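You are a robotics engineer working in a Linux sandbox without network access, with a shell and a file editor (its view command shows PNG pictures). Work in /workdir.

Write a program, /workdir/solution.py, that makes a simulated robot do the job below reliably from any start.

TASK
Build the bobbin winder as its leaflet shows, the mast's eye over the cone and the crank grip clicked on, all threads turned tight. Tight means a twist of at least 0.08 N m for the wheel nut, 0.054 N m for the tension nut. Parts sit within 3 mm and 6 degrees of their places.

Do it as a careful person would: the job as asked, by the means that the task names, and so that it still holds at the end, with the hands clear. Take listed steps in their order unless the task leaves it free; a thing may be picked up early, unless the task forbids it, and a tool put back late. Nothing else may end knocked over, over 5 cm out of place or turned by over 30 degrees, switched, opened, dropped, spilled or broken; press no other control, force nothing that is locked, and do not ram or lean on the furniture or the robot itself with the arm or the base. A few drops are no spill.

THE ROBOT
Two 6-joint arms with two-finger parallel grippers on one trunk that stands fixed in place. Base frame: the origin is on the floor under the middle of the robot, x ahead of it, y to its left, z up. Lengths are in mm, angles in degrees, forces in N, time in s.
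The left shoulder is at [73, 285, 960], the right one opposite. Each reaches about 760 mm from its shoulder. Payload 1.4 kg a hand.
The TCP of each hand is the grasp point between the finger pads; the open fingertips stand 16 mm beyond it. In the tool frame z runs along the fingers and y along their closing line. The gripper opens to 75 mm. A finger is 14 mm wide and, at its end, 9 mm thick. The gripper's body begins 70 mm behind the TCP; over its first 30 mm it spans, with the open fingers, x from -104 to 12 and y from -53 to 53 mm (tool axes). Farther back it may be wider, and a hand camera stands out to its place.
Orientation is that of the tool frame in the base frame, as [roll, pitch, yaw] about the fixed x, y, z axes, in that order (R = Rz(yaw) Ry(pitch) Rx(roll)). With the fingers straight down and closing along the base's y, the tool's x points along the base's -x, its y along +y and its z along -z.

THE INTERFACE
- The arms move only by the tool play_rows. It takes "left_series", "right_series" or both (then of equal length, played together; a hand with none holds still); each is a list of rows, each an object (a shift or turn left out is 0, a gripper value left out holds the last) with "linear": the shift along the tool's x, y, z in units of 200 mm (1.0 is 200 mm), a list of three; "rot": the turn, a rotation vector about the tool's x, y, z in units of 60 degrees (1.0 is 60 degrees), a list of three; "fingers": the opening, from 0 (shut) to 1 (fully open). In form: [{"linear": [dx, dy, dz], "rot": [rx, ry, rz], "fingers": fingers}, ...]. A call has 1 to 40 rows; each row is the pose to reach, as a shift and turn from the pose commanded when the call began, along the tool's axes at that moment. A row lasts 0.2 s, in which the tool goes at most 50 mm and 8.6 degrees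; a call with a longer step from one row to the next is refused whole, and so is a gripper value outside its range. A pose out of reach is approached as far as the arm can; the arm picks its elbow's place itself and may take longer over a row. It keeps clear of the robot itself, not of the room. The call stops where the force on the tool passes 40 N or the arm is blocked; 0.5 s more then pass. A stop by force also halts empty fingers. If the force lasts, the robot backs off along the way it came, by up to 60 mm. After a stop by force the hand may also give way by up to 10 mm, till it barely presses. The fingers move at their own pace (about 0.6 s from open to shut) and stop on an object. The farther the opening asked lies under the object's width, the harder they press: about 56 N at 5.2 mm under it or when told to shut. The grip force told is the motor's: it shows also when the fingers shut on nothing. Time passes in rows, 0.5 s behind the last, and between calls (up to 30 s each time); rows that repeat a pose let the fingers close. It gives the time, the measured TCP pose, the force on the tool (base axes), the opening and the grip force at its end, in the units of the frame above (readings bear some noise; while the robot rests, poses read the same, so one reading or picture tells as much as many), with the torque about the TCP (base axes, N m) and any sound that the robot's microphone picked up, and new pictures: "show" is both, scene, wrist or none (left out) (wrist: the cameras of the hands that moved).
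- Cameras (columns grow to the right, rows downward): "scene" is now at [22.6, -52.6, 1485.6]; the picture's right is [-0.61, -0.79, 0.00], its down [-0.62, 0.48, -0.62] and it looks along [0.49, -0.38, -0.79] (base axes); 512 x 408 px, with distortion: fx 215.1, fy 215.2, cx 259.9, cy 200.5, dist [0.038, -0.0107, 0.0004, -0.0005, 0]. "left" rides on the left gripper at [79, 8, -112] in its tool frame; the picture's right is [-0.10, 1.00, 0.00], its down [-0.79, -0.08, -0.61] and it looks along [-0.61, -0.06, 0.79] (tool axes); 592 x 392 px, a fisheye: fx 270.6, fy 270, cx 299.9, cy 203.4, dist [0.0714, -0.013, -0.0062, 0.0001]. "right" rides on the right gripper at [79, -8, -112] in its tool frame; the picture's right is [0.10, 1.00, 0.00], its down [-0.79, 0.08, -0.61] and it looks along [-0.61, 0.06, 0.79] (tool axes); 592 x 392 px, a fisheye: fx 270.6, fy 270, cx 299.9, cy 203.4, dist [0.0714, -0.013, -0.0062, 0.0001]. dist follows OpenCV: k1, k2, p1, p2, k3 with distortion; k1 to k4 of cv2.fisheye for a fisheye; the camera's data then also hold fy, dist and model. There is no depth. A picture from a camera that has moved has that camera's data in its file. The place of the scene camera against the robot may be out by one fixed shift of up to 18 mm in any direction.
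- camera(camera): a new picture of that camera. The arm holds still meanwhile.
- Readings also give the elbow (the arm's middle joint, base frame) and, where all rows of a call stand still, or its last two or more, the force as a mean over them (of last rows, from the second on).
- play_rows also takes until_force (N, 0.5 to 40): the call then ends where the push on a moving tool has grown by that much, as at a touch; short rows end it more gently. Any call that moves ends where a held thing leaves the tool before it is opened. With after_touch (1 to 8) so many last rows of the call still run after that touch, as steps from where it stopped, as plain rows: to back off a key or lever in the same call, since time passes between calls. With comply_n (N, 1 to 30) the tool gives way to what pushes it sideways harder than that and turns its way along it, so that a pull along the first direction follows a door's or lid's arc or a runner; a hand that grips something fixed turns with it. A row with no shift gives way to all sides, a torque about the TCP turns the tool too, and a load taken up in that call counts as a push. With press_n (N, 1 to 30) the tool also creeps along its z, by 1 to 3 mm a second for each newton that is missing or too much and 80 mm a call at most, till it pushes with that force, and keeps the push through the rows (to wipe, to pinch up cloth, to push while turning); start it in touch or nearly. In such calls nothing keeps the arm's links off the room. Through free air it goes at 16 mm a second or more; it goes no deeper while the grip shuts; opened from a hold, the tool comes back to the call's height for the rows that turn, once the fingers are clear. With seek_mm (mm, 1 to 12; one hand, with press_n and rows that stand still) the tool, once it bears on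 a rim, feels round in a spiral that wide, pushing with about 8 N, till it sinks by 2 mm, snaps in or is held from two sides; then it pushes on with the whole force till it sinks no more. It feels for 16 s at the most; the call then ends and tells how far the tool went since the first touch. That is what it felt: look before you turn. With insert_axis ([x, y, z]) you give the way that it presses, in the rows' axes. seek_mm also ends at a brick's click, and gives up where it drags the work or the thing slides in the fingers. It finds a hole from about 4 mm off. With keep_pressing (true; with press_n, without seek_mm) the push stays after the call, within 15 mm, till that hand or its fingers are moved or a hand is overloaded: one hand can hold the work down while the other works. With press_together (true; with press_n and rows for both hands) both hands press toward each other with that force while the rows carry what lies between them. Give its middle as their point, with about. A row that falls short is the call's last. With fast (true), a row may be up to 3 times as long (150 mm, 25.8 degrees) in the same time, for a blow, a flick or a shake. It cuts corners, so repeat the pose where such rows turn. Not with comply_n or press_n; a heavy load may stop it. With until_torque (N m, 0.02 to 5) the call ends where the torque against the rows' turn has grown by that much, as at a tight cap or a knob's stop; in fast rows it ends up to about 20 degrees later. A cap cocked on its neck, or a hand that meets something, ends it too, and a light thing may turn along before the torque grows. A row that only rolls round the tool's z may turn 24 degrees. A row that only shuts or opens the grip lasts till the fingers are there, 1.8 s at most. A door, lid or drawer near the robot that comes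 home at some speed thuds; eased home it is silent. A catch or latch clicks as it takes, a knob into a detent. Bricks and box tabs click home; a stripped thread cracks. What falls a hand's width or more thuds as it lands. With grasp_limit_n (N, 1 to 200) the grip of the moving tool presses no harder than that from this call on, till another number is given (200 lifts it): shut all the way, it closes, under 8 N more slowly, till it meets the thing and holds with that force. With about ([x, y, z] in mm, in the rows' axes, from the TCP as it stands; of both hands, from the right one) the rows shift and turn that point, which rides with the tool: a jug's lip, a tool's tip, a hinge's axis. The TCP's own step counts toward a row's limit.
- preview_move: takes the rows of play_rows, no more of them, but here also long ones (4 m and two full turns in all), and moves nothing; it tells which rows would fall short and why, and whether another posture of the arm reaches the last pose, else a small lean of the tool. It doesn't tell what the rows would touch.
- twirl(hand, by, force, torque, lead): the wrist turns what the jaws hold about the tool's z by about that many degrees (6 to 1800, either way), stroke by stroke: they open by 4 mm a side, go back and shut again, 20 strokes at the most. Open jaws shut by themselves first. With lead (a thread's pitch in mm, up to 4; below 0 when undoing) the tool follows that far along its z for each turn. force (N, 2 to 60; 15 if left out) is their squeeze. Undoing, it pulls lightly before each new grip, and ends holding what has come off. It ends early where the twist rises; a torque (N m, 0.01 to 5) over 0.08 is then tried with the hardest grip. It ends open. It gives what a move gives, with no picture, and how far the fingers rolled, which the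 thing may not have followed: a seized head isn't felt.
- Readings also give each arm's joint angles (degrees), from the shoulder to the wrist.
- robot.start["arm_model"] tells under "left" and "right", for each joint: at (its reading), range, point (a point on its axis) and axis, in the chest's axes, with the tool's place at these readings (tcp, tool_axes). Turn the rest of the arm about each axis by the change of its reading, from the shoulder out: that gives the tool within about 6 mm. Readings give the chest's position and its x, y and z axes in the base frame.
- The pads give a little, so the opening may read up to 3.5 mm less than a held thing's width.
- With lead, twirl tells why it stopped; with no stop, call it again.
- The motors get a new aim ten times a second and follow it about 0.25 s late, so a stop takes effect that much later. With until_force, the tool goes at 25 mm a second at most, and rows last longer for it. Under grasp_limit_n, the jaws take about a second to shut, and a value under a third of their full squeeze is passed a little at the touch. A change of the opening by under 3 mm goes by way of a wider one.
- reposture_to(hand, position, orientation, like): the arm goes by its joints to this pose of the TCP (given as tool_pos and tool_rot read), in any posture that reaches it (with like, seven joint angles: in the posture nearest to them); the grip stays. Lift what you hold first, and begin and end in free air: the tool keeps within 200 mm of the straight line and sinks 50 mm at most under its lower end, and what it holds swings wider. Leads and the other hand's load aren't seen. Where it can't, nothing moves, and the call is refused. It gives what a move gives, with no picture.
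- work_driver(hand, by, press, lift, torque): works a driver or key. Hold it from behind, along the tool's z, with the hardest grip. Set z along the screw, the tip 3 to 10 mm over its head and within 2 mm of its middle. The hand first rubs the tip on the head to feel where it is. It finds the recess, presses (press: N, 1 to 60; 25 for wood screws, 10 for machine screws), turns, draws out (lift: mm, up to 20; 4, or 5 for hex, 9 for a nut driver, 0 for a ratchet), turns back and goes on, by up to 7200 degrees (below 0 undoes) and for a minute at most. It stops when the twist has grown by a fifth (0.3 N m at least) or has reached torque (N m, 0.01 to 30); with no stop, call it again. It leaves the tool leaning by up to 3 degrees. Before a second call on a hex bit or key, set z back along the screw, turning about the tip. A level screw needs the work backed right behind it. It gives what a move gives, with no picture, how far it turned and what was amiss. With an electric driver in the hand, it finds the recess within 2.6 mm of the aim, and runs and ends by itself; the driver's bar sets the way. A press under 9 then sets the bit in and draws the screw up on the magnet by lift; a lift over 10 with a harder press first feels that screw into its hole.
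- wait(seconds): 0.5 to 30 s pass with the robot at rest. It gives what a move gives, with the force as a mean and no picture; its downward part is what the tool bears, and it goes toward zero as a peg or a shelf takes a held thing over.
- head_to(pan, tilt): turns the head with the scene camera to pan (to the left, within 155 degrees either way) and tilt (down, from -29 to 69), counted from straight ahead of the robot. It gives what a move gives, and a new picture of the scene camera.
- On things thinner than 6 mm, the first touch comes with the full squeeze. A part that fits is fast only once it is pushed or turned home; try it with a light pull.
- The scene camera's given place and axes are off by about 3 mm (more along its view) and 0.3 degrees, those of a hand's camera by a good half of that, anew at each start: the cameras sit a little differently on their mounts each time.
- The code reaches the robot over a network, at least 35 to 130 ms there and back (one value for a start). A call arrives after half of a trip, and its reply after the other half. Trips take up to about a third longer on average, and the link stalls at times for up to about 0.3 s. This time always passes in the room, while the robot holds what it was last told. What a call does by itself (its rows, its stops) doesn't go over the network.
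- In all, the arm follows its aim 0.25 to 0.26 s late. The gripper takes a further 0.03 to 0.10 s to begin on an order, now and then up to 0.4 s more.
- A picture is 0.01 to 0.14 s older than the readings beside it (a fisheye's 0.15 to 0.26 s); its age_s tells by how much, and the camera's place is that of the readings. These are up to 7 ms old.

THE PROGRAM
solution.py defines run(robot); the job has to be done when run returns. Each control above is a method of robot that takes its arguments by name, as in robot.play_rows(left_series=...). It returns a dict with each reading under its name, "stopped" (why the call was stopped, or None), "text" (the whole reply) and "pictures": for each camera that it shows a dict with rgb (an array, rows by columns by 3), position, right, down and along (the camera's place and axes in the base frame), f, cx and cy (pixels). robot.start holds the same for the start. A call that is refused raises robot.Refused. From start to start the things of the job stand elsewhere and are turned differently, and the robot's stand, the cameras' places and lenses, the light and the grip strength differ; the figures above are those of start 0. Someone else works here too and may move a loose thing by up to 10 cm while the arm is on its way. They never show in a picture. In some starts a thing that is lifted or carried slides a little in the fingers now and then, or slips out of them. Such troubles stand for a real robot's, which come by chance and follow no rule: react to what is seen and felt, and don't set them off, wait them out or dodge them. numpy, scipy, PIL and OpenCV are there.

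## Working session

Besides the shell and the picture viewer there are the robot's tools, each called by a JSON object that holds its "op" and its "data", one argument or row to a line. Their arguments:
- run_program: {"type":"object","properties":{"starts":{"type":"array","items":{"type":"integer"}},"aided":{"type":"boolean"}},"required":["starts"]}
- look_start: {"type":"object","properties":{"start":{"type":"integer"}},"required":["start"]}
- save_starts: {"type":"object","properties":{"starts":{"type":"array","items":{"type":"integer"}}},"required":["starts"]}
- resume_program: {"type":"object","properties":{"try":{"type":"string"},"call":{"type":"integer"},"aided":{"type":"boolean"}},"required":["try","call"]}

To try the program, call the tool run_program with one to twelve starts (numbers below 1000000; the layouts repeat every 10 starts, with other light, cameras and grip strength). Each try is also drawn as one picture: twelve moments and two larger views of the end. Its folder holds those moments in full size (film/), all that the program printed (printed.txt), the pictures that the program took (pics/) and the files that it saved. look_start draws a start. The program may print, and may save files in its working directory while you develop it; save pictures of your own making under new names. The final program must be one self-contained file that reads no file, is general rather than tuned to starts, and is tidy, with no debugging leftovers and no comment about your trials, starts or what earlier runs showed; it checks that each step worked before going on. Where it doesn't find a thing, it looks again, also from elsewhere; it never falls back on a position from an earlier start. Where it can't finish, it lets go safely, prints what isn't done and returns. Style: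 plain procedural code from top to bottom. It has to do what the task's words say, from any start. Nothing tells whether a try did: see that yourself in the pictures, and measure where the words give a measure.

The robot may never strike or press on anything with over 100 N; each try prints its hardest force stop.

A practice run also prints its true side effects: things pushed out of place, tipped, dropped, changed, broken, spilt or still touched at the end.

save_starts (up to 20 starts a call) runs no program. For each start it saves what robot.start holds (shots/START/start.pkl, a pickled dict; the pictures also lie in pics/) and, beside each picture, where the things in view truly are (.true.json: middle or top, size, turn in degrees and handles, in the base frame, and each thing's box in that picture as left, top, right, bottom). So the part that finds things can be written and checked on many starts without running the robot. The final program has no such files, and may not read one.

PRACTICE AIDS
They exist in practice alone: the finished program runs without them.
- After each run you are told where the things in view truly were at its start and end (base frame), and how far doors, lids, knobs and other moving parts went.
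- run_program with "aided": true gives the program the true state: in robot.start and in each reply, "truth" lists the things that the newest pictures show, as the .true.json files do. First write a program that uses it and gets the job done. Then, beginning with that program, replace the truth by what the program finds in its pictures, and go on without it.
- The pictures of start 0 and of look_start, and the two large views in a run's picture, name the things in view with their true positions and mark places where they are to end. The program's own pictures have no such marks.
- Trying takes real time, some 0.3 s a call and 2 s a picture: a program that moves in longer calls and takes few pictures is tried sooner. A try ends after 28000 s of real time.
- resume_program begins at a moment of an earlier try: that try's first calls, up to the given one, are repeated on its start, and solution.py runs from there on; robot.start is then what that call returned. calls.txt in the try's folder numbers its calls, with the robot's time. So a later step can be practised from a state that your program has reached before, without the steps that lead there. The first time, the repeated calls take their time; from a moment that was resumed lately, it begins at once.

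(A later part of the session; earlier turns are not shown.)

```bash
cd /workdir; cat src/d_see.py
```

```text
# ------------------------------------------------------------------ pictures

# Ridges of the +y finger that show in its hand's camera, from the pad outward.
FINGER_BACK = np.array([(5.9, 2.7, 14.7), (7.75, 6.4, -14.3), (8.4, 14.5, -35.3)])
FINGER_FRONT = np.array([(-6.4, 0, 14.7), (-17.1, 0, 2.7), (-34.6, 0, -24.3)])


def camera_pose(picture):
    left, _, right = np.linalg.svd(np.column_stack([picture["right"], picture["down"], picture["along"]]))
    return pose(left @ right, picture["position"])


def project(view, points):
    """Pixels of points that are given in the camera's frame."""
    lens, k = view.lens, view.lens["dist"]
    x, y, z = np.moveaxis(points, -1, 0)
    r = np.hypot(x, y) + 1e-9
    if lens["model"] == "fisheye":
        angle = np.minimum(np.arctan2(r, z), 1.5)
        scale = angle * np.polyval([*k[::-1], 1], angle ** 2) / r
        x, y = x * scale, y * scale
    else:
        x, y = x / np.maximum(z, r / 1.8), y / np.maximum(z, r / 1.8)
        q = x * x + y * y
        scale = np.polyval([k[4], k[1], k[0], 1], q)
        x, y = x * scale + 2 * k[2] * x * y + k[3] * (q + 2 * x * x), y * scale + k[2] * (q + 2 * y * y) + 2 * k[3] * x * y
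    return np.stack([x * lens["f"] + lens["cx"], y * lens["fy"] + lens["cy"]], -1)


def pixels(view, points):
    return project(view, apply(inv(view.T), points))


def rays(view, uv):
    """Directions in the base frame of these pixels."""
    lens = view.lens
    matrix = np.array([[lens["f"], 0, lens["cx"]], [0, lens["fy"], lens["cy"]], [0, 0, 1]])
    undistort = cv2.fisheye.undistortPoints if lens["model"] == "fisheye" else cv2.undistortPoints
    xy = undistort(np.array(uv, float).reshape(-1, 1, 2), matrix, np.array(lens["dist"], float))[:, 0]
    return unit(np.column_stack([xy, np.ones(len(xy))])) @ view.T[:3, :3].T


def at_height(view, uv, z):
    along = rays(view, uv)
    return view.T[:3, 3] + along * ((z - view.T[2, 3]) / np.minimum(along[:, 2:], -0.02))


def sample(image, uv, smooth=cv2.INTER_LINEAR):
    """The image's values at these pixels; zero outside it."""
    flat = np.reshape(uv, (-1, 2)).astype(np.float32)
    padded = np.resize(flat, (len(flat) // 1024 + 1, 1024, 2))
    values = cv2.remap(image, padded, None, smooth).reshape(-1, *image.shape[2:])
    return values[:len(flat)].reshape(np.shape(uv)[:-1] + image.shape[2:])


def shown(view, uv):
    return sample(view.open, uv, cv2.INTER_NEAREST) > 0


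def mount(hand, fault=None):
    """The camera's pose in the tool frame."""
    arm = job.arms[hand]
    return arm.mount @ motion((arm.fault if fault is None else fault)[..., 6:12])


def eye_of(view, fault=None):
    return tool_at(view.hand, view.q + bend(view.hand, view.q, view.play, fault), fault) @ mount(view.hand, fault)


def slopes_of(image):
    logs = cv2.GaussianBlur(np.log(image.astype(np.float32) + 20), (0, 0), 0.9)
    return cv2.Sobel(logs, -1, 1, 0) / 8, cv2.Sobel(logs, -1, 0, 1) / 8


def only_orange(view):
    """The view of how orange things are, in which light and shade make no edges."""
    r, _, b = np.moveaxis(view.rgb.astype(np.float32), 2, 0)
    image = np.dstack([60 + 250 * np.clip((r - b) / (r + b + 15), 0, 0.75), 150 + 0 * r, 150 + 0 * r])
    return Record(**{**vars(view), "rgb": image, "slopes": slopes_of(image)})


def view_of(picture, hand=None):
    """A picture with its camera's pose and a mask of the pixels that the hand leaves open."""
    lens = {key: picture[key] for key in ("f", "fy", "cx", "cy", "dist", "model")}
    view = Record(rgb=picture["rgb"], slopes=slopes_of(picture["rgb"]), lens=lens, hand=hand, T=camera_pose(picture), maps={})
    view.open = np.zeros(view.rgb.shape[:2], np.uint8)
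    view.open[3:-3, 3:-3] = 1
    if hand:
        arm = job.arms[hand]
        view.q, view.play, view.width = arm.q, arm.play, arm.width
        view.T = eye_of(view)
        rows, columns = np.indices(view.open.shape)
        view.open[np.hypot(columns - lens["cx"], rows - lens["cy"]) > 300] = 0
        hidden = np.zeros_like(view.open)
        hidden[272:, 125:475] = 1
        outline = np.vstack([[(6, 0, 15)], FINGER_BACK, [(8, 23, -48), (8, 26, -66), (-20, 20, -75), (-60, 0, -62)], FINGER_FRONT[::-1]])
        for side in (1, -1):
            finger = (outline + [0, arm.width / 2, 0]) * [1, side, 1]
            cv2.fillPoly(hidden, [project(view, apply(inv(mount(hand)), finger)).round().astype(np.int32)], 1)
        view.open[cv2.dilate(hidden, np.ones((5, 5), np.uint8)) > 0] = 0
    return view


def look(hand):
    return view_of(job.robot.camera(camera=hand)["pictures"][hand], hand)


# ------------------------------------------------------------------ outlines

def circuit(s, gap):
    """Centres and outward directions of points round a solid."""
    a, b = s.half
    count = max(4, int(np.pi / 2 * s.r.max() / gap)) if s.r.max() > 1 else 1
    corners = np.array([(a, b), (-a, b), (-a, -b), (a, -b), (a, b)])
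    centres, angles = [], []
    for k in range(4):
        straight = int(np.ceil(norm(corners[k + 1] - corners[k]) / gap))
        share = np.r_[np.zeros(count), (np.arange(straight) + 0.5) / max(straight, 1)]
        centres.append(corners[k] + share[:, None] * (corners[k + 1] - corners[k]))
        angles.append((k + np.r_[(np.arange(count) + 0.5) / count, np.ones(straight)]) * np.pi / 2)
    centres, angles = np.vstack(centres), np.concatenate(angles)
    return np.column_stack([centres, 0 * angles]), np.column_stack([np.cos(angles), np.sin(angles), 0 * angles])


def solid_edges(s, eye, gap):
    """Rows of place, tangent, outward direction and weight (1 for the outline, 0.5 for a ridge)."""
    eye = apply(inv(s.T), eye)
    centres, out = circuit(s, gap)
    r, z = np.r_[s.bore, s.r, s.bore, s.bore], np.r_[s.z[0], s.z, s.z[-1], s.z[0]]
    dr, dz = np.diff(r), np.diff(z)
    length = np.hypot(dr, dz) + 1e-9
    nr, nz = dz / length, -dr / length
    facing = nr[:, None] * (np.sum((eye - centres) * out, 1) - r[:-1, None]) + nz[:, None] * (eye[2] - z[:-1, None])
    rows = []
    for i in range(1, len(r) - (1 if s.bore else 2)):
        below, above = facing[i - 1] > 0, facing[i] > 0
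        if dr[i - 1] * dz[i] - dz[i - 1] * dr[i] > 0:
            sharp = nr[i - 1] * nr[i] + nz[i - 1] * nz[i] < 0.75
            rows.append(np.column_stack([centres + r[i] * out + z[i] * UP, np.cross(UP, out),
                                         unit((nr[i - 1] + nr[i]) * out + (nz[i - 1] + nz[i]) * UP),
                                         np.where(below != above, 1, 0.5)])[(below != above) | (below & sharp)])
    corner = abs(out[:, :2]).min(1) > 1e-6
    for i in np.flatnonzero(dz[:len(r) - 3] > 1.5):
        before, after = np.roll(facing[i], 1), np.roll(facing[i], -1)
        lines = [(out[k], centres[k], 0.5) for k in np.flatnonzero(corner & (before > 0) & (after > 0) & (r[i] < 1))]
        for k in np.flatnonzero((facing[i] > 0) != (after > 0)):
            share, j = facing[i, k] / (facing[i, k] - after[k]), (k + 1) % len(out)
            lines.append((unit(out[k] + share * (out[j] - out[k])), centres[k if corner[k] else j], 1))
        for side, centre, weight in lines:
            count = int(length[i] / gap) + 1
            along = (np.arange(count)[:, None] + 0.5) / count
            rest = np.r_[unit(dr[i] * side + dz[i] * UP), nr[i] * side + nz[i] * UP, weight]
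            rows.append(np.column_stack([centre + (r[i] + along * dr[i]) * side + (z[i] + along * dz[i]) * UP, np.tile(rest, (count, 1))]))
    E = np.vstack(rows)
    return np.column_stack([apply(s.T, E[:, :3]), E[:, 3:6] @ s.T[:3, :3].T, E[:, 6:9] @ s.T[:3, :3].T, E[:, 9]])


def hides(s, points, eye, grow=0.0):
    """Which points the solid hides from the eye."""
    back = inv(s.T)
    points = apply(back, points)
    way = apply(back, eye) - points
    way[abs(way) < 1e-6] = 1e-6
    wide = s.half + s.r.max() + grow
    a, b = (np.r_[-wide, s.z[0] - grow] - points) / way, (np.r_[wide, s.z[-1] + grow] - points) / way
    enter, leave = np.maximum(np.minimum(a, b).max(1), 0), np.minimum(np.maximum(a, b).min(1), 1)
    hit = leave > enter
    if hit.any():
        share = enter[hit, None] + (leave - enter)[hit, None] * (np.arange(24) + 0.5) / 24
        inside = points[hit, None] + share[..., None] * way[hit, None]
        radius = norm(np.maximum(abs(inside[..., :2]) - s.half, 0), axis=-1)
        hit[hit] = ((radius < np.interp(inside[..., 2], s.z, s.r) + grow) & (radius >= s.bore - grow)).any(1)
    return hit


def outline(view, shape, T, cover=()):
    """The edges of a shape at T that neither it nor the solids in cover hide, in the shape's frame."""
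    eye = apply(inv(T), view.T[:3, 3])
    gap = np.clip(norm(eye) / 130, 1, 3)
    E = np.vstack([solid_edges(s, eye, gap * (2.5 if s.half.max() > 20 else 1)) for s in shape if s.shows])
    for s in shape:
        E = E[~hides(s, E[:, :3] + 0.3 * E[:, 6:9] + 0.3 * unit(eye - E[:, :3]), eye)]
    for s in cover:
        E = E[~hides(s, apply(T, E[:, :3] + 2.5 * unit(eye - E[:, :3])), view.T[:3, 3], 0.8)]
    return E


def in_picture(view, E, T):
    """Pixels and outward normals of edge points."""
    seen = inv(view.T) @ T
    uv, ahead, outside = project(view, apply(seen, E[:, :3] + 0.1 * np.array([0 * E[:, :3], E[:, 3:6], E[:, 6:9]])))
    normal = unit(ahead - uv)[:, ::-1] * [1, -1]
    return uv, normal * np.where(np.sum(normal * (outside - uv), 1) < 0, -1, 1)[:, None]


def nearest_edges(image, uv, normal, reach):
    """Distance along each normal to the likeliest edge in the picture, and that edge's contrast."""
    offsets = np.arange(-reach - 1, reach + 1.01, 0.5)
    colours = sample(image, uv[:, None] + offsets[:, None] * normal[:, None], cv2.INTER_CUBIC)
    slope = norm(colours[:, 2:] - colours[:, :-2], axis=2)
    contrast = (slope / (colours[:, 1:-1].mean(2) + 25))[:, 1:-1]
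    contrast = contrast * ((slope[:, 1:-1] >= slope[:, :-2]) & (slope[:, 1:-1] > slope[:, 2:]))
    best = np.argmax(np.clip(contrast, 0, 0.15) ** 0.5 * np.exp(-0.5 * (offsets[2:-2] / (0.6 * reach)) ** 2), 1)
    i = np.arange(len(uv))
    a, b, c = slope[i, best], slope[i, best + 1], slope[i, best + 2]
    return offsets[best + 2] + 0.25 * np.clip((a - c) / np.minimum(a - 2 * b + c, -1e-6), -1, 1), contrast[i, best]


def fit_edges(view, edges_at, T, spread, reaches, expected=None):
    """Fits edges to the picture from the pose T on. spread is the doubt about the expected pose.

    Gives the pose, what the picture tells about it (info), the share of edges that were met
    (score) and their number.
    """
    image, expected, grown = view.rgb.astype(np.float32), T if expected is None else expected, 0.0
    prior = np.zeros((7, 7))
    prior[:6, :6], prior[6, 6] = inv(spread) if np.ndim(spread) == 2 else np.diag(1 / np.square(spread)), 1 / 0.3 ** 2
    for reach in reaches:
        E, uv, normal = edges_at(T)
        if len(E) < 8:
            return Record(T=expected, info=np.zeros((6, 6)), score=0.0, count=0, view=view)
        offset, contrast = nearest_edges(image, uv, normal, reach)
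        offset = offset - grown
        met = np.clip(contrast / 0.06, 0, 1) ** 2 / (1 + (offset / (0.3 * reach + 0.2)) ** 2) ** 2
        moved = project(view, apply(inv(view.T) @ T, E[:, :3] + 0.05 * np.eye(3)[:, None]))
        slopes = np.sum((moved - uv) * normal, -1).T / 0.05
        J = np.column_stack([np.radians(np.cross(E[:, :3], slopes)), slopes, np.ones(len(E))])
        weight = met * E[:, 9] / (0.45 * reach) ** 2
        info = J.T @ (J * weight[:, None])
        step = np.linalg.solve(info + prior, J.T @ (weight * offset) - prior @ np.r_[step_of(inv(expected) @ T), grown])
        T, grown = T @ motion(step[:6]), grown + step[6]
    info = info[:6, :6] - np.outer(info[6, :6], info[6, :6]) / (info[6, 6] + prior[6, 6])
    return Record(T=T, info=info, score=np.average(met, weights=E[:, 9]), count=len(E), view=view)


def visible_edges(view, shape, T, cover):
    E = outline(view, shape, T, cover)
    uv, normal = in_picture(view, E, T)
    keep = shown(view, uv)
    return E[keep], uv[keep], normal[keep]


def outline_strength(view, shape, T, poses, cover):
    """How strongly the picture shows the outline that the shape has at T, when it is moved to each of these poses."""
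    E, _, normal = visible_edges(view, shape, T, cover)
    if len(E) <= 8:
        return np.zeros(len(poses))
    some = slice(None, None, len(E) // 110 + 1)
    places = pixels(view, apply(poses, E[some, :3]))
    across = sample(view.slopes[0], places) * normal[some, :1] + sample(view.slopes[1], places) * normal[some, 1:]
    return (np.minimum(norm(across, axis=-1), 0.1) * shown(view, places)) @ E[some, 9] / E[some, 9].sum()


def fit(view, shape, T, spread, search=0.0, cover=(), guesses=(np.eye(4),)):
    """Fits a shape that is expected at T. Each guess about it is first shifted by up to search mm on the level."""
    starts, distance = [(0, T)], norm(T[:3, 3] - view.T[:3, 3])
    reaches = (7, 5, 4, 3, 3, 2, 2) if len(guesses) > 1 else (4, 3, 3, 2, 2)
    if shape is SHAPES["cone"] and norm((T - view.T)[:2, 3]) > 0.35 * distance:
        view, shape, reaches = only_orange(view), WINDING, (9, 6, 4, 3, 2, 2)
    if search:
        grid = np.arange(0, search + 0.1, distance / 200)
        grid = np.r_[-grid[:0:-1], grid]
        shifts = np.stack(np.meshgrid(grid, grid, [0]), -1).reshape(-1, 3)
        for start in T @ np.array(guesses):
            scores = outline_strength(view, shape, start, pose(place=shifts) @ start, cover)
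            scores *= 1 - 0.2 * (norm(shifts, axis=1) / search) ** 2
            for _ in range(max(3 // len(guesses), 1) if scores.any() else 0):
                best = shifts[np.argmax(scores)]
                starts.append((scores.max(), shift(*best) @ start))
                scores[norm(shifts - best, axis=1) < distance / 70] = 0
    starts.sort(key=lambda start: -start[0])
    return max((fit_edges(view, lambda at: visible_edges(view, shape, at, cover), start, spread, reaches, T)
                for rating, start in starts[:4] if rating >= 0.8 * starts[0][0]), key=lambda found: found.score)


def leaning(views, shape, T, most, cover):
    """The pose T, leaned about its foot by up to most degrees to where the pictures show the shape best."""
    tips = np.stack(np.meshgrid(*[np.linspace(-1, 1, 25)] * 2), -1).reshape(-1, 2)
    tips = tips[norm(tips, axis=1) <= 1]
    poses = T @ motion(np.pad(most * tips, ((0, 0), (0, 4))))
    scores = sum(outline_strength(view, shape, T, poses, cover) for view in views)
    return poses[np.argmax((scores + 0.001) * (1 - 0.1 * norm(tips, axis=1)))]


def fit_fingers(view):
    rows = []
    for ridge, out in ((FINGER_BACK, (0, 1, 0)), (FINGER_FRONT, (-1, -1, 0))):
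        for a, b in zip(ridge, ridge[1:]):
            points = a + np.linspace(0.08, 0.92, 12)[:, None] * (b - a) + [0, view.width / 2, 0]
            rows.append(np.column_stack([points, np.tile(np.r_[unit(b - a), out, 1], (12, 1))]))
    E = np.vstack(rows)
    E = np.vstack([E, E * [1, -1, 1, 1, -1, 1, 1, -1, 1, 1]])
    return fit_edges(view, lambda at: (E, *in_picture(view, E, at)), view.T @ inv(mount(view.hand)),
                     (0.3, 0.3, 0.3, 2, 2, 2), (8, 6, 4, 3, 2, 2))


# ------------------------------------------------------------------ calibration

def remember(found, site=None):
    """Keeps a fit for the calibration: of a thing that stands at this site, or of the hand's own fingers."""
    view = found.view
    doubt = np.array([0.15, 0.15, 0.15, 0.6, 0.6, 0.6] if site else [0.1, 0.1, 0.1, 0.5, 0.5, 0.5])
    weight = found.info - found.info @ np.linalg.solve(found.info + np.diag(doubt ** -2), found.info)
    job.sightings.append(Record(hand=view.hand, q=view.q, play=view.play, seen=inv(view.T) @ found.T,
                                weight=weight, site=site, slopes=None))


def sighting_miss(s, fault):
    if s.site is None:
        return step_of(mount(s.hand, fault) @ s.seen)
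    return step_of(inv(s.site.T) @ eye_of(s, fault) @ s.seen)


def calibrate():
    """Adjusts both arms' faults, and the sites, to all sightings."""
    sites, size = list({id(s.site): s.site for s in job.sightings if s.site}.values()), len(USUAL_FAULT)
    column = {id(site): 2 * size + 3 * i for i, site in enumerate(sites)}
    prior = np.r_[np.tile(FAULT_SPREAD, 2), np.full(3 * len(sites), 30.0)] ** -2
    for _ in range(3):
        info = np.diag(prior)
        pull = prior * np.concatenate([USUAL_FAULT - job.arms[hand].fault for hand in HANDS] + [np.zeros(3 * len(sites))])
        for s in job.sightings:
            fault = job.arms[s.hand].fault
            miss = sighting_miss(s, fault)
            if s.slopes is None:
                s.slopes = (sighting_miss(s, fault + 0.01 * np.eye(size)) - miss).T / 0.01
            J, used = s.slopes, size * HANDS.index(s.hand) + np.arange(size)
            if s.site:
                J, used = np.column_stack([J, -np.eye(6)[:, 2:5]]), np.r_[used, column[id(s.site)] + np.arange(3)]
            weight = s.weight / (1 + miss @ s.weight @ miss / 20)
            info[np.ix_(used, used)] += J.T @ weight @ J
            pull[used] -= J.T @ weight @ miss
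        step = np.linalg.solve(info, pull)
        for i, hand in enumerate(HANDS):
            job.arms[hand].fault = job.arms[hand].fault + step[size * i:size * (i + 1)]
        for site in sites:
            site.T = site.T @ motion(np.r_[0, 0, step[column[id(site)]:][:3], 0])
```

```bash
cd /workdir; cat src/f_find.py
```

```text
# ------------------------------------------------------------------ finding the parts

def on_bench(points, margin=0.0):
    """Which points lie over the part of the bench where the winder's parts can be."""
    x, y = np.moveaxis(apply(inv(job.bench), points)[..., :2], -1, 0)
    return (x > -430 + margin) & (x < 200) & (y > margin - job.wall) & (y < 160 - margin) & (
        apply(inv(job.leaflet), points)[..., 0] < 200 * (y < (inv(job.bench) @ job.leaflet)[1, 3] - LEAFLET_WIDTH / 2) - margin)


def tints(view):
    """For each pixel, how much lighter, redder and yellower than the table it is."""
    if not hasattr(view, "tints"):
        r, g, b = np.moveaxis(np.log(view.rgb.astype(np.float32) + 10), 2, 0)
        image = np.dstack([(r + g + b) / 3, r - g, g - b])
        uv = np.stack(np.meshgrid(np.arange(4, image.shape[1], 8.0), np.arange(4, image.shape[0], 8.0)), -1)
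        table = shown(view, uv) & on_bench(at_height(view, uv, TABLE), 15).reshape(uv.shape[:2])
        cells = sample(image, uv)
        usual = np.median(cells[table if table.sum() > 20 else shown(view, uv)], 0)
        plain = (table & np.all(abs(cells - usual) < (0.35, 0.06, 0.06), -1)).astype(np.float32)
        light = cv2.GaussianBlur(plain * (cells[..., 0] - usual[0]), (0, 0), 4) / (cv2.GaussianBlur(plain, (0, 0), 4) + 0.02)
        view.tints = image - usual
        view.tints[..., 0] -= cv2.resize(light, image.shape[1::-1])
    return view.tints


def silhouette(view, shape, T, cover):
    """Pixels that a shape at T covers, and the solids in cover leave open."""
    corners = pixels(view, np.vstack([apply(s.T, np.array([(x, y, z) for x in (-1, 1) for y in (-1, 1) for z in s.z[[0, -1]]])
                                            * np.r_[s.half + s.r.max(), 1]) for s in placed(shape, T)]))
    low, high = corners.min(0), corners.max(0)
    step = max(np.sqrt(np.prod(high - low) / 500), 0.7)
    uv = np.stack(np.meshgrid(np.arange(low[0], high[0], step), np.arange(low[1], high[1], step)), -1).reshape(-1, 2)
    uv = uv[shown(view, uv)] if len(uv) else uv
    if len(uv) < 10:
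        return uv[:0]
    eye, along = view.T[:3, 3], rays(view, uv)
    covered = np.any([hides(s, eye + 1000 * along, eye) for s in placed(shape, T)], 0)
    for s in cover:
        covered &= ~hides(s, eye + (norm(T[:3, 3] - eye) - 12) * along, eye)
    return uv[covered]


def likeness(tint, kind):
    """How well pixels match the colour of this kind of thing, from 0 to 1."""
    light, red, yellow = LOOKS[kind]
    hue = np.exp(-0.5 * ((tint[..., 1] - red) ** 2 + (tint[..., 2] - yellow) ** 2) / (0.05 + 0.22 * np.hypot(red, yellow)) ** 2)
    return hue * np.clip(tint[..., 0] / light, 0, 1) if light else hue


def sharpness(view, points):
    """How well a picture shows these points; zero where it doesn't."""
    eye = view.T[:3, 3]
    over_trunk = eye[0] + (points[..., 0] - eye[0]) * (eye[2] - 855) / (eye[2] - points[..., 2]) < 172
    return shown(view, pixels(view, points)) * ~(over_trunk & (eye[2] > 855)) * (200 / norm(points - eye, axis=-1)) ** 3


def best_views(views, point, count):
    rated = sorted(((sharpness(view, point + [(0, 0, 0), (12, 0, 0), (-12, 0, 0), (0, 12, 0), (0, -12, 0)]).min(), i)
                    for i, view in enumerate(views)), reverse=True)
    return [views[i] for rate, i in rated[:count] if rate > 0.15 * rated[0][0]]


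def blur_of(view, thing):
    """The doubt about the camera's own pose, as it bears on a thing in the picture."""
    return np.diag(np.repeat([0.3, 0.5 + norm(thing.T[:3, 3] - view.T[:3, 3]) / 200], 3) ** 2)


def fit_thing(view, thing, search=0.0):
    cover = others(thing, thing.T[:3, 3])
    found = fit(view, thing.shape, thing.T, thing.doubt + blur_of(view, thing), search, cover)
    covered = silhouette(view, thing.shape, found.T, cover)
    found.colour = likeness(sample(tints(view), covered), thing.kind).mean() if len(covered) else 0.0
    found.good = found.score > 0.42 and found.colour > 0.15
    return found


def sight(view, thing, search=0.0):
    """Fits a thing in a picture; a good fit corrects its pose and narrows the doubt about it."""
    found, blur = fit_thing(view, thing, search), blur_of(view, thing)
    if found.good:
        weight = found.info - found.info @ np.linalg.solve(found.info + inv(blur), found.info)
        thing.T = thing.T @ motion(thing.doubt @ np.linalg.solve(thing.doubt + blur, step_of(inv(thing.T) @ found.T)))
        thing.doubt = inv(inv(thing.doubt) + weight)
    return found


def suppose(thing, T, across, tipping=0.3, high=0.3):
    """Takes a thing to be at T, give or take so many mm across, degrees of tipping and mm in height."""
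    round_ = lean(T) < 20 and thing.kind not in ("board", "block", "wheel", "mast")
    frame = np.kron(np.eye(2), T[:3, :3])
    thing.T, thing.doubt = T, frame.T @ np.diag(np.square([tipping, tipping, 0.3 if round_ else 3, across, across, high])) @ frame


def middle_of(thing):
    return apply(thing.T, (-12, -8, 90) if thing.kind == "mast" else (0, 0, thing.shape[0].z[-1] / 2))


CELL = 2.0
BENCH_GRID = np.stack(np.meshgrid(np.arange(-450, 200, CELL), np.arange(-640, 180, CELL), [0], indexing="ij"), -1)[:, :, 0]


def bench_map(views, kind, height):
    """Points of the bench at this height, and how much all pictures together show this kind's colour there."""
    points = apply(job.bench, BENCH_GRID + height * UP)
    total, weights = np.zeros(points.shape[:2]), np.full(points.shape[:2], 0.01)
    for view in views:
        if height not in view.maps:
            view.maps[height] = pixels(view, points).astype(np.float32), sharpness(view, points).astype(np.float16)
        uv, weight = view.maps[height]
        total += weight * cv2.remap(likeness(tints(view), kind).astype(np.float32), uv, None, cv2.INTER_LINEAR)
        weights += weight
    return points, (total / weights).astype(np.float32)


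def patches(views, kind, height, half, radius, count, taken):
    """Level poses, best first, of patches of this kind's colour that have the form of a rounded slab."""
    points, like = bench_map(views, kind, height)
    side = np.arange(-int((max(half) + radius + 14) / CELL), int((max(half) + radius + 14) / CELL) + 1) * CELL
    cells, yaws, scores = np.stack(np.meshgrid(side, side, indexing="ij"), -1), np.arange(0, 180, min(180, 330 / (max(half) + 1e-9))), []
    for yaw in yaws:
        out = norm(np.maximum(abs(cells @ turn("z", yaw)[:2, :2]) - half, 0), axis=-1) - radius
        inside, around = out < 0, (out > 4) & (out < 12)
        scores.append(cv2.filter2D(like, -1, (inside / inside.sum() - 1.3 * around / around.sum()).astype(np.float32)))
    best, found = np.max(scores, 0) * on_bench(points) * np.exp(-(np.maximum(BENCH_GRID[..., 1] - 20, 0) / 70) ** 2), []
    for thing in taken:
        s = placed(thing.shape, thing.T)[0]
        best[norm(np.maximum(abs(apply(inv(s.T), points))[..., :2] - s.half, 0), axis=-1) < s.r.max() + 3] = 0
    while len(found) < count and best.max() > 0.04:
        i, j = np.unravel_index(np.argmax(best), best.shape)
        yaw = heading(job.bench[:3, 0]) + yaws[np.argmax([score[i, j] for score in scores])]
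        found.append((best[i, j], shift(*points[i, j, :2], TABLE) @ turn("z", yaw)))
        best[norm(points - points[i, j], axis=-1) < radius + max(half) + 10] = 0
    return found


def judge(views, thing, search):
    """A guess: how well the thing, as it is supposed to be, explains its best pictures, and its fitted pose."""
    fits = [sight(view, thing, search) for view in best_views(views, middle_of(thing), 3)]
    return Record(rating=sum(found.score + 0.25 * found.colour for found in fits) * 1.1 / (len(fits) + 0.4), T=thing.T, doubt=thing.doubt)


def upright(thing):
    return thing.T is not None and lean(thing.T) < 20


def first(kind):
    return next((thing for thing in job.things if thing.kind == kind and thing.T is not None), None)


def turn_to_crank(views, wheel, within=180):
    """Turns the wheel's pose to where the light top of its crank pin shows; tells whether it showed."""
    poses, light = wheel.T @ turn("z", np.arange(-within, within, 1.5)), 0
    tops, views = apply(poses, [(*CRANK, CRANK_TOP)])[:, 0], best_views(views, wheel.T[:3, 3], 3)
    beside = [apply(poses @ turn("z", angle), [(*CRANK, CRANK_TOP)])[:, 0] for angle in (-10, 10)]
    cover = others(wheel, wheel.T[:3, 3]) + placed(wheel.shape[:1], wheel.T)
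    for view in views:
        tint = cv2.GaussianBlur(tints(view), (0, 0), 1.2)
        top, rim = sample(tint, pixels(view, tops)), sample(tint, pixels(view, np.array(beside))).mean(0)
        free = shown(view, pixels(view, tops)) & ~np.any([hides(s, tops, view.T[:3, 3], 2) for s in cover], 0)
        light = light + free * (top[:, 0] - rim[:, 0] - 0.3 * abs(top[:, 1]) + 0.3 * rim[:, 1]) / len(views)
    if np.max(light) < 0.3:
        return False
    found = fit(views[0], wheel.shape[1:], poses[np.argmax(light)], (0.05, 0.05, 0.05, 1.5, 1.5, 0.1), 1.5, cover)
    wheel.T = found.T if found.score > 0.35 and len(views) == 1 else poses[np.argmax(light)]
    return found.score > 0.35


def guess_upright(views, thing):
    """Guesses about a thing that stands on the table or on one of the board's stands."""
    body, board = thing.shape[0], first("board")
    taken = [t for t in job.things if t is not thing and upright(t) and (t is not board or LOOKS[thing.kind] == WOOD)]
    found, guesses = patches(views, thing.kind, 6 * round(min(0.6 * body.z[-1], 24) / 6), body.half, body.r.max(), 9, taken), []
    places = [(strength, T) for strength, T in found if strength > 0.25 * found[0][0]]
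    if body.half.any():
        places = [(strength, T @ turn("z", yaw)) for strength, T in places[:4] for yaw in (0, -8, 8, -16, 16)]
    if board and thing.kind in ("washer", "disc"):
        places += [(0.8, T) for T in board.T @ shift(np.array([-60, 0, 60]), 0, STAND)
                   if all(norm((T - t.T)[:2, 3]) > 15 for t in taken)]
    for strength, T in places:
        suppose(thing, T, 7)
        if thing.kind == "wheel":
            judge(views, thing, 16)
            turn_to_crank(views, thing)
            suppose(thing, thing.T, 4)
        guesses.append(judge(views, thing, 6 + 0.3 * max(body.r.max(), body.z[-1] / 2, body.half.min())))
        guesses[-1].rating += 0.25 * strength
    return guesses


def guess_rod(views, rod):
    """Guesses about the rod in either end of its block, where it may lean."""
    block = first("block")
    guesses = []
    for T in block.T @ shift(np.array([-25, 25]), 0, 6) if block else ():
        suppose(rod, leaning(best_views(views, apply(T, 42 * UP), 3), rod.shape, T, 9, others(rod, T[:3, 3])), 1.5, 1.5)
        guesses.append(judge(views, rod, 3))
        guesses[-1].rating += 0.1
    return guesses


def ridge(views, starts, ends, radius):
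    """How clearly the pictures show a thin bar between each start and end."""
    total = np.zeros(starts.shape[:-1])
    for view in views:
        points = starts[..., None, :] + np.linspace(0.1, 0.9, 14)[:, None] * (ends - starts)[..., None, :]
        across = unit(np.cross((ends - starts)[..., None, :], points - view.T[:3, 3]))
        uv = pixels(view, points)
        step = pixels(view, points + across) - uv
        reach = radius + 2 / norm(step, axis=-1, keepdims=True)
        middle, left, right = (sample(tints(view), uv + side * reach * step) for side in (0, 1, -1))
        contrast = np.minimum(norm(middle - left, axis=-1), norm(middle - right, axis=-1)) - 2 * abs(middle[..., 1:]).max(-1) * 0.2
        total = total + (np.clip(contrast, 0, 0.3) * shown(view, uv)).mean(-1)
    return total / max(len(views), 1) / 0.3


def rate_mast(views, poses):
    """How clearly the pictures show the mast's black foot, its stem and its arm in these poses (rows)."""
    foot, neck, bend, eye = np.moveaxis(apply(poses, [(0, 0, 0), (0, 0, MAST_FOOT), (0, 0, MAST_TOP), (*MAST_EYE, MAST_TOP)]), 1, 0)
    along = apply(poses, np.array([3, 8, 15, 22, 29, 36, 41, -11, -8, 52, 55])[:, None] * UP)
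    black = sum(likeness(sample(tints(view), pixels(view, along)), "tyre") for view in views) / len(views)
    sunk = np.maximum(TABLE + 2 - np.minimum(np.minimum(foot[:, 2], bend[:, 2]), eye[:, 2]), 0) / 20 + (eye[:, 2] - TABLE) / 1000
    return np.column_stack([0.5 * ridge(views, foot, neck, 5) + 0.8 * (black[:, :7].mean(1) - black[:, 7:].mean(1)),
                            ridge(views, neck, bend, 2), ridge(views, bend, eye, 2) - sunk])


def polish_mast(views, mast, T):
    """A list with the guess that comes of nudging this pose of the mast, or an empty one."""
    near = best_views(views, apply(T, (0, 0, 90)), 4)
    for size in (1, 0.7, 0.4) if near else ():
        nudges = motion(job.rng.normal(0, size, (300, 6)) * (1.2, 1.2, 4, 1.5, 1.5, 2) * (np.arange(300) > 0)[:, None])
        tried = T @ shift(0, 0, 60) @ nudges @ shift(0, 0, -60)
        shows = rate_mast(near, tried)
        T, shows = tried[np.argmax(shows.sum(1))], shows[np.argmax(shows.sum(1))]
    if not near or shows.min() < 0.15 or not on_bench(apply(T, [(0, 0, 20), (0, 0, MAST_TOP)]), -15).all():
        return []
    suppose(mast, T, 2, 2, 1.5)
    guess = judge(views, mast, 0)
    guess.rating = 0.75 * guess.rating + 0.25 * shows.min() + 0.3 * shows.mean()
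    return [guess]


def guess_mast(views, mast):
    """Guesses about the lying mast: first its black foot, then its stem, then its arm."""
    guesses, taken = [], [t for t in job.things if t is not mast and upright(t) and t.kind not in ("block", "rod")]
    for _, foot in patches(views, "tyre", 6, np.array([16.0, 0.0]), 4.5, 5, taken):
        yaw, rise, side = (a.ravel() for a in np.meshgrid(np.r_[-13:14, 167:194], np.arange(-2, 13, 2.0), (-2, 0, 2)))
        poses = foot @ turn("z", yaw) @ shift(0, side, 5) @ turn("y", 90 - rise) @ shift(0, 0, -MAST_FOOT / 2)
        stems = ridge(best_views(views, foot[:3, 3], 4), *np.moveaxis(apply(poses, [(0, 0, MAST_FOOT), (0, 0, MAST_TOP)]), 1, 0), 2)
        roll, along = (a.ravel() for a in np.meshgrid(np.arange(0, 360, 4.0), np.arange(-12, 13, 2.0)))
        poses = poses[np.argmax(stems - rise / 300)] @ shift(0, 0, along) @ turn("z", roll)
        near = best_views(views, apply(poses[0], (0, 0, 90)), 4)
        if stems.max() > 0.15 and near:
            shows = rate_mast(near, poses).sum(1)
            for _ in range(3):
                guesses += polish_mast(views, mast, poses[np.argmax(shows)])
                shows[abs(wrap(roll - roll[np.argmax(shows)])) < 30] = -9
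    return guesses


def guesses_about(views, thing):
    """Guesses about a thing, best first; one beyond the tape is likelier to be a part of the other kit."""
    guesses = {"mast": guess_mast, "rod": guess_rod}.get(thing.kind, guess_upright)(views, thing)
    thing.T = None
    return sorted(guesses, key=lambda guess: np.clip((inv(job.bench) @ guess.T)[1, 3] / 400, 0, 0.2) - guess.rating)


def find(views, thing):
    """Finds a thing in these pictures; where they leave a doubt, it adds closer ones of the likeliest places."""
    checked = []
    for _ in range(6):
        guesses = guesses_about(views, thing)
        if not guesses:
            return False
        best = guesses[0]
        rival = max([g.rating for g in guesses if norm((g.T - best.T) @ (-30, 0, 0, 1) if thing.kind == "mast" else (g.T - best.T)[:3, 3]) > 15
                     and thing.kind != "disc"], default=0)
        unchecked = [g for g in guesses if all(norm((g.T - T)[:3, 3]) > 25 for T in checked)]
        if best.rating > max(0.8, rival + 0.2) or best.rating > 0.7 and not any(g is best for g in unchecked):
            thing.T, thing.doubt = best.T, best.doubt
            return True
        if not unchecked:
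            return False
        thing.T = unchecked[0].T
        checked.append(thing.T)
        views.append(look_at(middle_of(thing), 200, before=best_views(views, middle_of(thing), 1), skip=[thing]))
    thing.T = None
    return False


def find_parts(views):
    """Finds the plainest things first, since they tell where the others can't be."""
    for kind in ("wheel", "cone", "board", "block", "rod", "washer", "disc", "disc", "seat", "crank grip", "bobbin",
                 "tension nut", "tyre", "wheel nut", "mast", "spindle", "spring"):
        find(views, new_thing(kind))
```

```bash
cd /workdir; cat src/g_plan.py
```

```text
# ------------------------------------------------------------------ choosing a grasp

# For each kind: its width where it is held, and how far over its foot the fingers' lowest corner may be.
GRIPS = {"washer": (22, [-2]), "wheel": (26, [13]), "wheel nut": (22, [2]), "crank grip": (17, [17]),
         "spindle": (18, [12]), "tyre": (27, [2]), "bobbin": (20, [1]), "disc": (26, [-2]), "spring": (11, [4]),
         "tension nut": (18, [2]), "rod": (6, [35, 50, 65]), "seat": (20, [10]), "cone": (29, [45, 62]),
         "mast": (4, [48, 70, 95, 120])}
TALL = ("crank grip", "spindle", "spring", "rod", "cone")       # these fall over easily
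EYE_HOLD = 60.0     # farther than this from the mast's stem, the fingers hold its flat eye
MAST_ARM_HOLDS = [SHAPES["mast"][2].T @ shift(0, 0, along) for along in (10, 25, 40, EYE_HOLD + 2)]
TILTS, SPINS = np.r_[-150:-20:10, -20:60:5, 60:151:10], np.arange(0, 360, 10.0)
PAD = 9.0           # from the TCP to the middle of the fingertips
MARGIN = 14.0       # by which the fingers open wider than a part
LIFT = 40.0
HOPELESS = 200.0    # a cost at which a move isn't tried


def grasps_of(part, T):
    """Tool poses in the frame of a part at T, by hold and tilt, and by spin."""
    holds = [shift(0, 0, low) for low in GRIPS[part.kind][1]] + (MAST_ARM_HOLDS if part.kind == "mast" else [])
    holds = np.array([hold @ turn("z", heading((T @ hold)[2])) for hold in holds])
    height = 7 * (abs(np.cos(np.radians(TILTS))) + abs(np.sin(np.radians(TILTS))))
    tilted = shift(0, 0, height) @ pointing(0, TILTS) @ shift(0, 0, -PAD)
    return (holds[:, None, None] @ turn("z", SPINS) @ tilted[:, None]).reshape(-1, len(SPINS), 4, 4)


def off_axis(grasps):
    return norm(apply(grasps, [(0, 0, PAD)])[..., 0, :2], axis=-1)


def floor_under(points, below, part):
    """The height of the table, or of the highest flat top lower than below, under each point."""
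    floor = np.full(points.shape[:-1], TABLE)
    for thing in job.things:
        for s in placed(thing.shape[:1], thing.T) if thing is not part and upright(thing) else ():
            if s.r[0] + s.half.min() > 20:
                top = s.T[2, 3] + s.z[1]
                over = norm(np.maximum(abs(apply(inv(s.T), points)[..., :2]) - s.half, 0), axis=-1) < s.r[0] + 2
                floor = np.where(over & (top < below), np.maximum(floor, top), floor)
    return floor


def over_floor(tools, part):
    """How far the tools must be raised to clear what the part lies on, and how far the fingertips then reach under their middle."""
    half = GRIPS[part.kind][0] / 2
    tips = apply(tools, [(x, side * (half + y), 16) for y in (1, 5 + MARGIN / 2) for side in (1, -1) for x in (7, -7)]
                 + [(x, side * (half + 8 + MARGIN / 2), z) for side in (1, -1) for x, z in FINGER_STEPS])
    middle = apply(tools, [(0, 0, PAD)])[..., 2]
    floor = floor_under(tips, middle + 2, part)
    lift = np.maximum((floor - tips[..., 2]).max(-1), 0)
    higher = np.maximum(tips[..., :2, 2].min(-1), tips[..., 2:4, 2].min(-1))
    return lift, np.maximum(middle[..., 0], floor.max(-1) + 3) - lift - higher


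def tools_for(part, T, grasps):
    return shift(0, 0, over_floor(T @ grasps, part)[0]) @ T @ grasps


def backed_off(tools):
    return shift(0, 0, 12) @ tools @ shift(0, 0, -40)


def crowding(middles, radii, slabs):
    """The cost of coming near the slabs; the first axis counts the poses along one way."""
    return 30 * np.sum(np.exp(-np.maximum(clearance(middles, radii, slabs, 15.0).min(0), -12) / 3) - np.exp(-5), -1)


def opening(part):
    return GRIPS[part.kind][0] + MARGIN


def rate_tools(hand, tools, width, rise, slabs, own=()):
    """The cost of coming to each tool pose at this opening, and of going up from it by rise."""
    ways = np.array([shift(0, 0, 4) @ tools, tools @ shift(0, 0, -18), backed_off(tools)]
                    + [shift(0, 0, up) @ tools for up in np.linspace(0, rise, int(rise / 30) + 2)[1:]])
    q = joints_for(hand, ways)
    room, cost = room_in_joints(hand, q).min(0), np.full(tools.shape[:-2], np.inf)
    fine = (room > 0) & (tools[..., 2, 2] < 0.1)
    for some in np.array_split(np.flatnonzero(fine), fine.sum() // 400 + 1) if fine.any() else ():
        joints, count = q.reshape(len(ways), -1, 6)[:, some], 2 * len(FINGER_BALLS)
        middles, radii = arm_balls(hand, joints, hand_balls(width))
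        cost.flat[some] = (crowding(middles[..., :count, :], radii[:count], slabs[1:]) + crowding(middles[:3], radii, own)
                           + crowding(middles[..., count:, :], radii[count:] + 3, slabs)
                           + np.maximum(8 - room.flat[some], 0) ** 2 / 3 + np.sum((joints[0, :, 4:] / (45, 75)) ** 2, -1))
    return cost


def rate_sight(hand, tools, spots, part):
    """The cost of what stands between the hand's camera and these spots."""
    eyes = (tools @ mount(hand))[..., :3, 3]
    return 1.5 * np.maximum(8 - sight_gaps(eyes, spots[..., None, :], obstacles(skip=[part], room=False)), 0)


def rate_taking(hand, part, T, skip=(), to_mount=False):
    """The grasps with which a part at T can be taken, and their costs."""
    grasps = grasps_of(part, T)
    if to_mount:
        grasps = grasps[rate_aiming(hand, part, grasps).min(1) < 50]
    lift, bite = over_floor(T @ grasps, part)
    tools, cost, fine = shift(0, 0, lift) @ T @ grasps, np.full(bite.shape, np.inf), bite > 0.3
    cost[fine] = 40 * np.exp(-bite[fine] / 1.2) + rate_tools(
        hand, tools[fine], opening(part), LIFT, obstacles(hand, [part, *skip], parked=True), slabs_of([(s, 0) for s in placed(part.shape, T)]))
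    cost += (off_axis(grasps) / 20) ** 2 + 60 * (off_axis(grasps) > EYE_HOLD) * (1 - grasps[..., 2, 1] ** 2)
    for missed in part.missed:
        cost += 25 * (norm((tools - missed)[..., :3, :3], axis=(-2, -1)) < 0.6)
    fine = cost < HOPELESS
    if fine.any():
        cost[fine] += rate_sight(hand, tools[fine], apply(tools[fine], [(0, 0, PAD)])[:, 0], part)
    if len(part.shape) == 1:
        fine &= cost == cost.min(1, keepdims=True)
    order = np.argsort(cost[fine])[:200]
    return grasps[fine][order], cost[fine][order]


def rate_aiming(hand, part, grasps):
    """The cost of guiding a part's foot in these grasps: the camera must show it, steeply, but past the fingers and the cone's own top."""
    eye = grasps @ mount(hand)
    slant = np.degrees(np.arccos(unit(eye[..., :3, 3])[..., 2]))
    sideways, down, _ = np.moveaxis(unit(inv(eye)[..., :3, 3]), -1, 0)
    lowest = -0.15 if part.kind == "mast" else 0.15
    return ((slant / 55) ** 8 + (part.kind == "cone") * 2 * np.maximum(25 - slant, 0) + (norm(grasps[..., :3, 3], axis=-1) / 50) ** 2
            + (off_axis(grasps) / 3) ** 2 + 200 * np.maximum(np.maximum(down - lowest, -0.55 - down), np.maximum(abs(sideways) - 0.4, 0)))


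def rate_putting(hand, part, grasps, goal):
    """The cost of bringing the part to each of the goal's poses (columns) in each grasp (rows)."""
    tools = goal.poses @ grasps[:, None]
    cost = rate_tools(hand, tools, opening(part), goal.rise, obstacles(hand, [part], parked=True)) + goal.costs
    fine = cost < HOPELESS
    if goal.step and fine.any():
        up = shift(0, 0, goal.step.mouth - goal.step.rest + 4)
        cost[fine] += rate_sight(hand, up @ tools[fine], (up @ goal.poses[0])[:3, 3], part)
        cost += rate_aiming(hand, part, grasps)[:, None]
    return cost


def with_stroke(cost):
    """Adds to the cost of each spin that of turning on clockwise from it."""
    ahead = np.maximum.accumulate([np.roll(cost, k, -1) for k in range(1, 17)])
    return cost + 0.6 * np.minimum(ahead - np.minimum(cost, HOPELESS), 60).clip(0).mean(0)


def rate_carrying(part, T, goal):
    """For each of the goal's poses, the best plan to bring the part there from T."""
    plans = [Record(cost=np.inf, to=to) for to in goal.poses]
    for hand in HANDS:
        grasps, taking = rate_taking(hand, part, T, to_mount=goal.step and part.kind == "mast")
        if len(grasps):
            putting = rate_putting(hand, part, grasps, goal)
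            costs = taking[:, None] + (with_stroke(putting) if goal.step and goal.step.twist else putting)
            for plan, column in zip(plans, costs.T):
                if column.min() < plan.cost:
                    vars(plan).update(cost=column.min(), hand=hand, grasp=grasps[np.argmin(column)])
    return plans


def cheapest(plans):
    return min(plans, key=lambda plan: plan.cost, default=Record(cost=np.inf))


def rate_turning(mast, goal):
    """For each way round that the mast can stand in its socket, the cost of lifting it out and in again until it stands right."""
    moves = np.array([[plan.cost + 20 for plan in rate_carrying(mast, T, goal)] for T in goal.poses])
    costs = np.array([0, 150, 150, 150.0])
    for _ in range(3):
        costs = np.minimum(costs, (moves + costs).min(1))
    return costs


def goal_of(step, part):
    """The poses in which a step may leave its part, with their costs and the height to come down from."""
    yaws, costs = SPINS, 0.0
    if step.kind == "wheel":
        yaws = np.arange(100.0, 261, 20)
        costs = (abs(wrap(heading(job.base.T[:3, 0]) + yaws - heading(-job.base.T[:3, 3]))) / 60) ** 2
    if step.kind == "mast":
        yaws = np.arange(0, 360, 90.0)
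    place = apply(first(step.host).T, (*step.at, step.rest))
    goal = Record(poses=pose(job.base.T[:3, :3], place) @ turn("z", yaws), costs=costs, rise=step.top - step.rest + 15, step=step)
    if step.kind == "mast":
        goal.costs = part.turning = rate_turning(part, goal) if part.turning is None else part.turning
    return goal


def free_places(part, count):
    """A goal of some poses in which the part can rest on the table, away from everything else."""
    rests = turn("z", np.arange(0, 360, 20))
    if part.kind == "mast":
        rests = (rests[:, None] @ shift(-90, 0, 5.6) @ turn("y", 91)
                 @ turn("z", np.array([94, -94, 120, -120]) - heading(MAST_EYE))).reshape(-1, 4, 4)
    x, y = np.meshgrid(np.arange(-400, -20, 20.0), np.arange(60 - job.wall, -10, 20.0))
    poses = (job.bench @ shift(x.ravel(), y.ravel(), 0)[:, None] @ rests).reshape(-1, 4, 4)
    poses[:, 2, 3] += TABLE - job.bench[2, 3]
    poses = np.random.default_rng(len(job.sightings)).permutation(poses)[:4000]
    balls = part_balls(part.shape)
    middles = apply(poses, balls[:, :3])
    gaps = clearance(middles, balls[:, 3], obstacles(skip=[part])[1:], 70.0).min(-1)
    reach = np.min([norm(middles.mean(1) - shoulder(hand), axis=-1) for hand in HANDS], 0)
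    costs = 40 * np.exp(-gaps / 14) + 100 * (~on_bench(middles, 25).all(1) | (middles[..., 0].min(1) < 270) | (gaps < 12))
    chosen = np.argsort(np.round((costs + ((reach - 460) / 60) ** 2) / 5), kind="stable")[:count]
    raised = (part.kind == "mast") * (apply(poses[chosen], [(*MAST_EYE, MAST_TOP)])[:, 0, 2] > TABLE + 20)
    return Record(poses=poses[chosen], costs=costs[chosen] + 30 * raised, rise=LIFT, step=None)


def plan_detour(part, goal):
    """The best plan to lay the part down elsewhere; with a goal, its cost includes that of taking the part on from there."""
    plans = sorted(rate_carrying(part, part.T, free_places(part, 100)), key=lambda plan: plan.cost)
    plans = [plan for plan in plans[:40] if plan.cost < min(plans[0].cost + 40, HOPELESS)]
    for plan in plans:
        plan.cost += min(cheapest(rate_carrying(part, plan.to, goal)).cost, HOPELESS) if goal else 0.0
    return cheapest(plans)


def taking_cost(part, T, skip=()):
    return min(np.min(rate_taking(hand, part, T, skip)[1], initial=HOPELESS) for hand in HANDS)


def plan_drag(part):
    """The best plan to set the shut fingertips on a flat part, and to draw it over the table to a handier place."""
    spots = (apply(part.T, [(0, 0, 8), (0, 0, 22), (0, 0, 36)]) + 4.5 * UP if part.kind == "mast"
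             else apply(part.T, [(0, 0, part.shape[0].z[-1])]))
    balls, ways = part_balls(placed(part.shape, part.T)), 80 * turn("z", np.arange(0, 360, 20))[:, :3, 0]
    swept = balls[:, :3] + np.linspace(0.3, 1.1, 4)[:, None, None, None] * ways[:, None]
    ends = spots.mean(0) + ways
    costs = (crowding(swept, balls[:, 3], obstacles(skip=[part])[1:]) + 200 * ~on_bench(ends, 40)
             + np.min([norm(ends - shoulder(hand), axis=1) for hand in HANDS], 0) / 4
             + 40 * np.exp(-(apply(inv(job.bench), ends)[:, 1] + job.wall) / 60))
    way, plans = ways[np.argmin(costs)], []
    yaw, tilt, roll = (a.ravel() for a in np.meshgrid(range(-60, 61, 15), [0, 15, 30, 40, 45, 50, 55], range(-90, 91, 30)))
    for hand in HANDS:
        turns = pointing(heading(spots[0] - shoulder(hand)) + yaw, tilt) @ turn("z", roll)
        corners = apply(turns, [(x, y, 16) for x in (7, -7) for y in (5, -5)])
        weights = np.exp(corners[..., 2:].min(1, keepdims=True) - corners[..., 2:])
        tools = pose(place=spots[:, None] - 0.03 * way - (weights * corners).sum(1) / weights.sum(1)) @ turns
        slabs = obstacles(hand, [part], parked=True)
        cost = rate_tools(hand, tools, 0, 10, slabs) + rate_tools(hand, shift(*way) @ tools, 0, 10, slabs)
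        plans.append(Record(cost=cost.min(), hand=hand, way=way, tool=tools.reshape(-1, 4, 4)[np.argmin(cost)],
                            spot=spots[np.argmin(cost.min(1))]))
    return cheapest(plans)


def hindrance(part):
    """The loose thing that lies on the part or on the base, or badly hinders taking the part, or None."""
    balls, cost = part_balls(placed(part.shape, part.T)), taking_cost(part, part.T)
    over_base = np.vstack([part_balls(placed([bar((-110, y, 10), (120, y, 10), 6)], job.base.T)) for y in (-48, -24, 0, 24, 48)])
    balls = np.vstack([balls, over_base])
    for thing in sorted(job.things, key=lambda t: t.kind != "mast"):
        if thing is not part and thing.kind in GRIPS and thing.T is not None and thing.seat is None:
            slabs = slabs_of([(s, 0) for s in placed(thing.shape, thing.T)])
            on_top = clearance(balls[:, :3] + np.arange(4, 60, 5)[:, None, None] * UP, balls[:, 3], slabs).min() < 1
            near = norm(middle_of(thing) - middle_of(part)) < 220
            if on_top and not upright(thing) or near and cost > 30 and taking_cost(part, part.T, [thing]) < cost - 25:
                return thing
    return None
```

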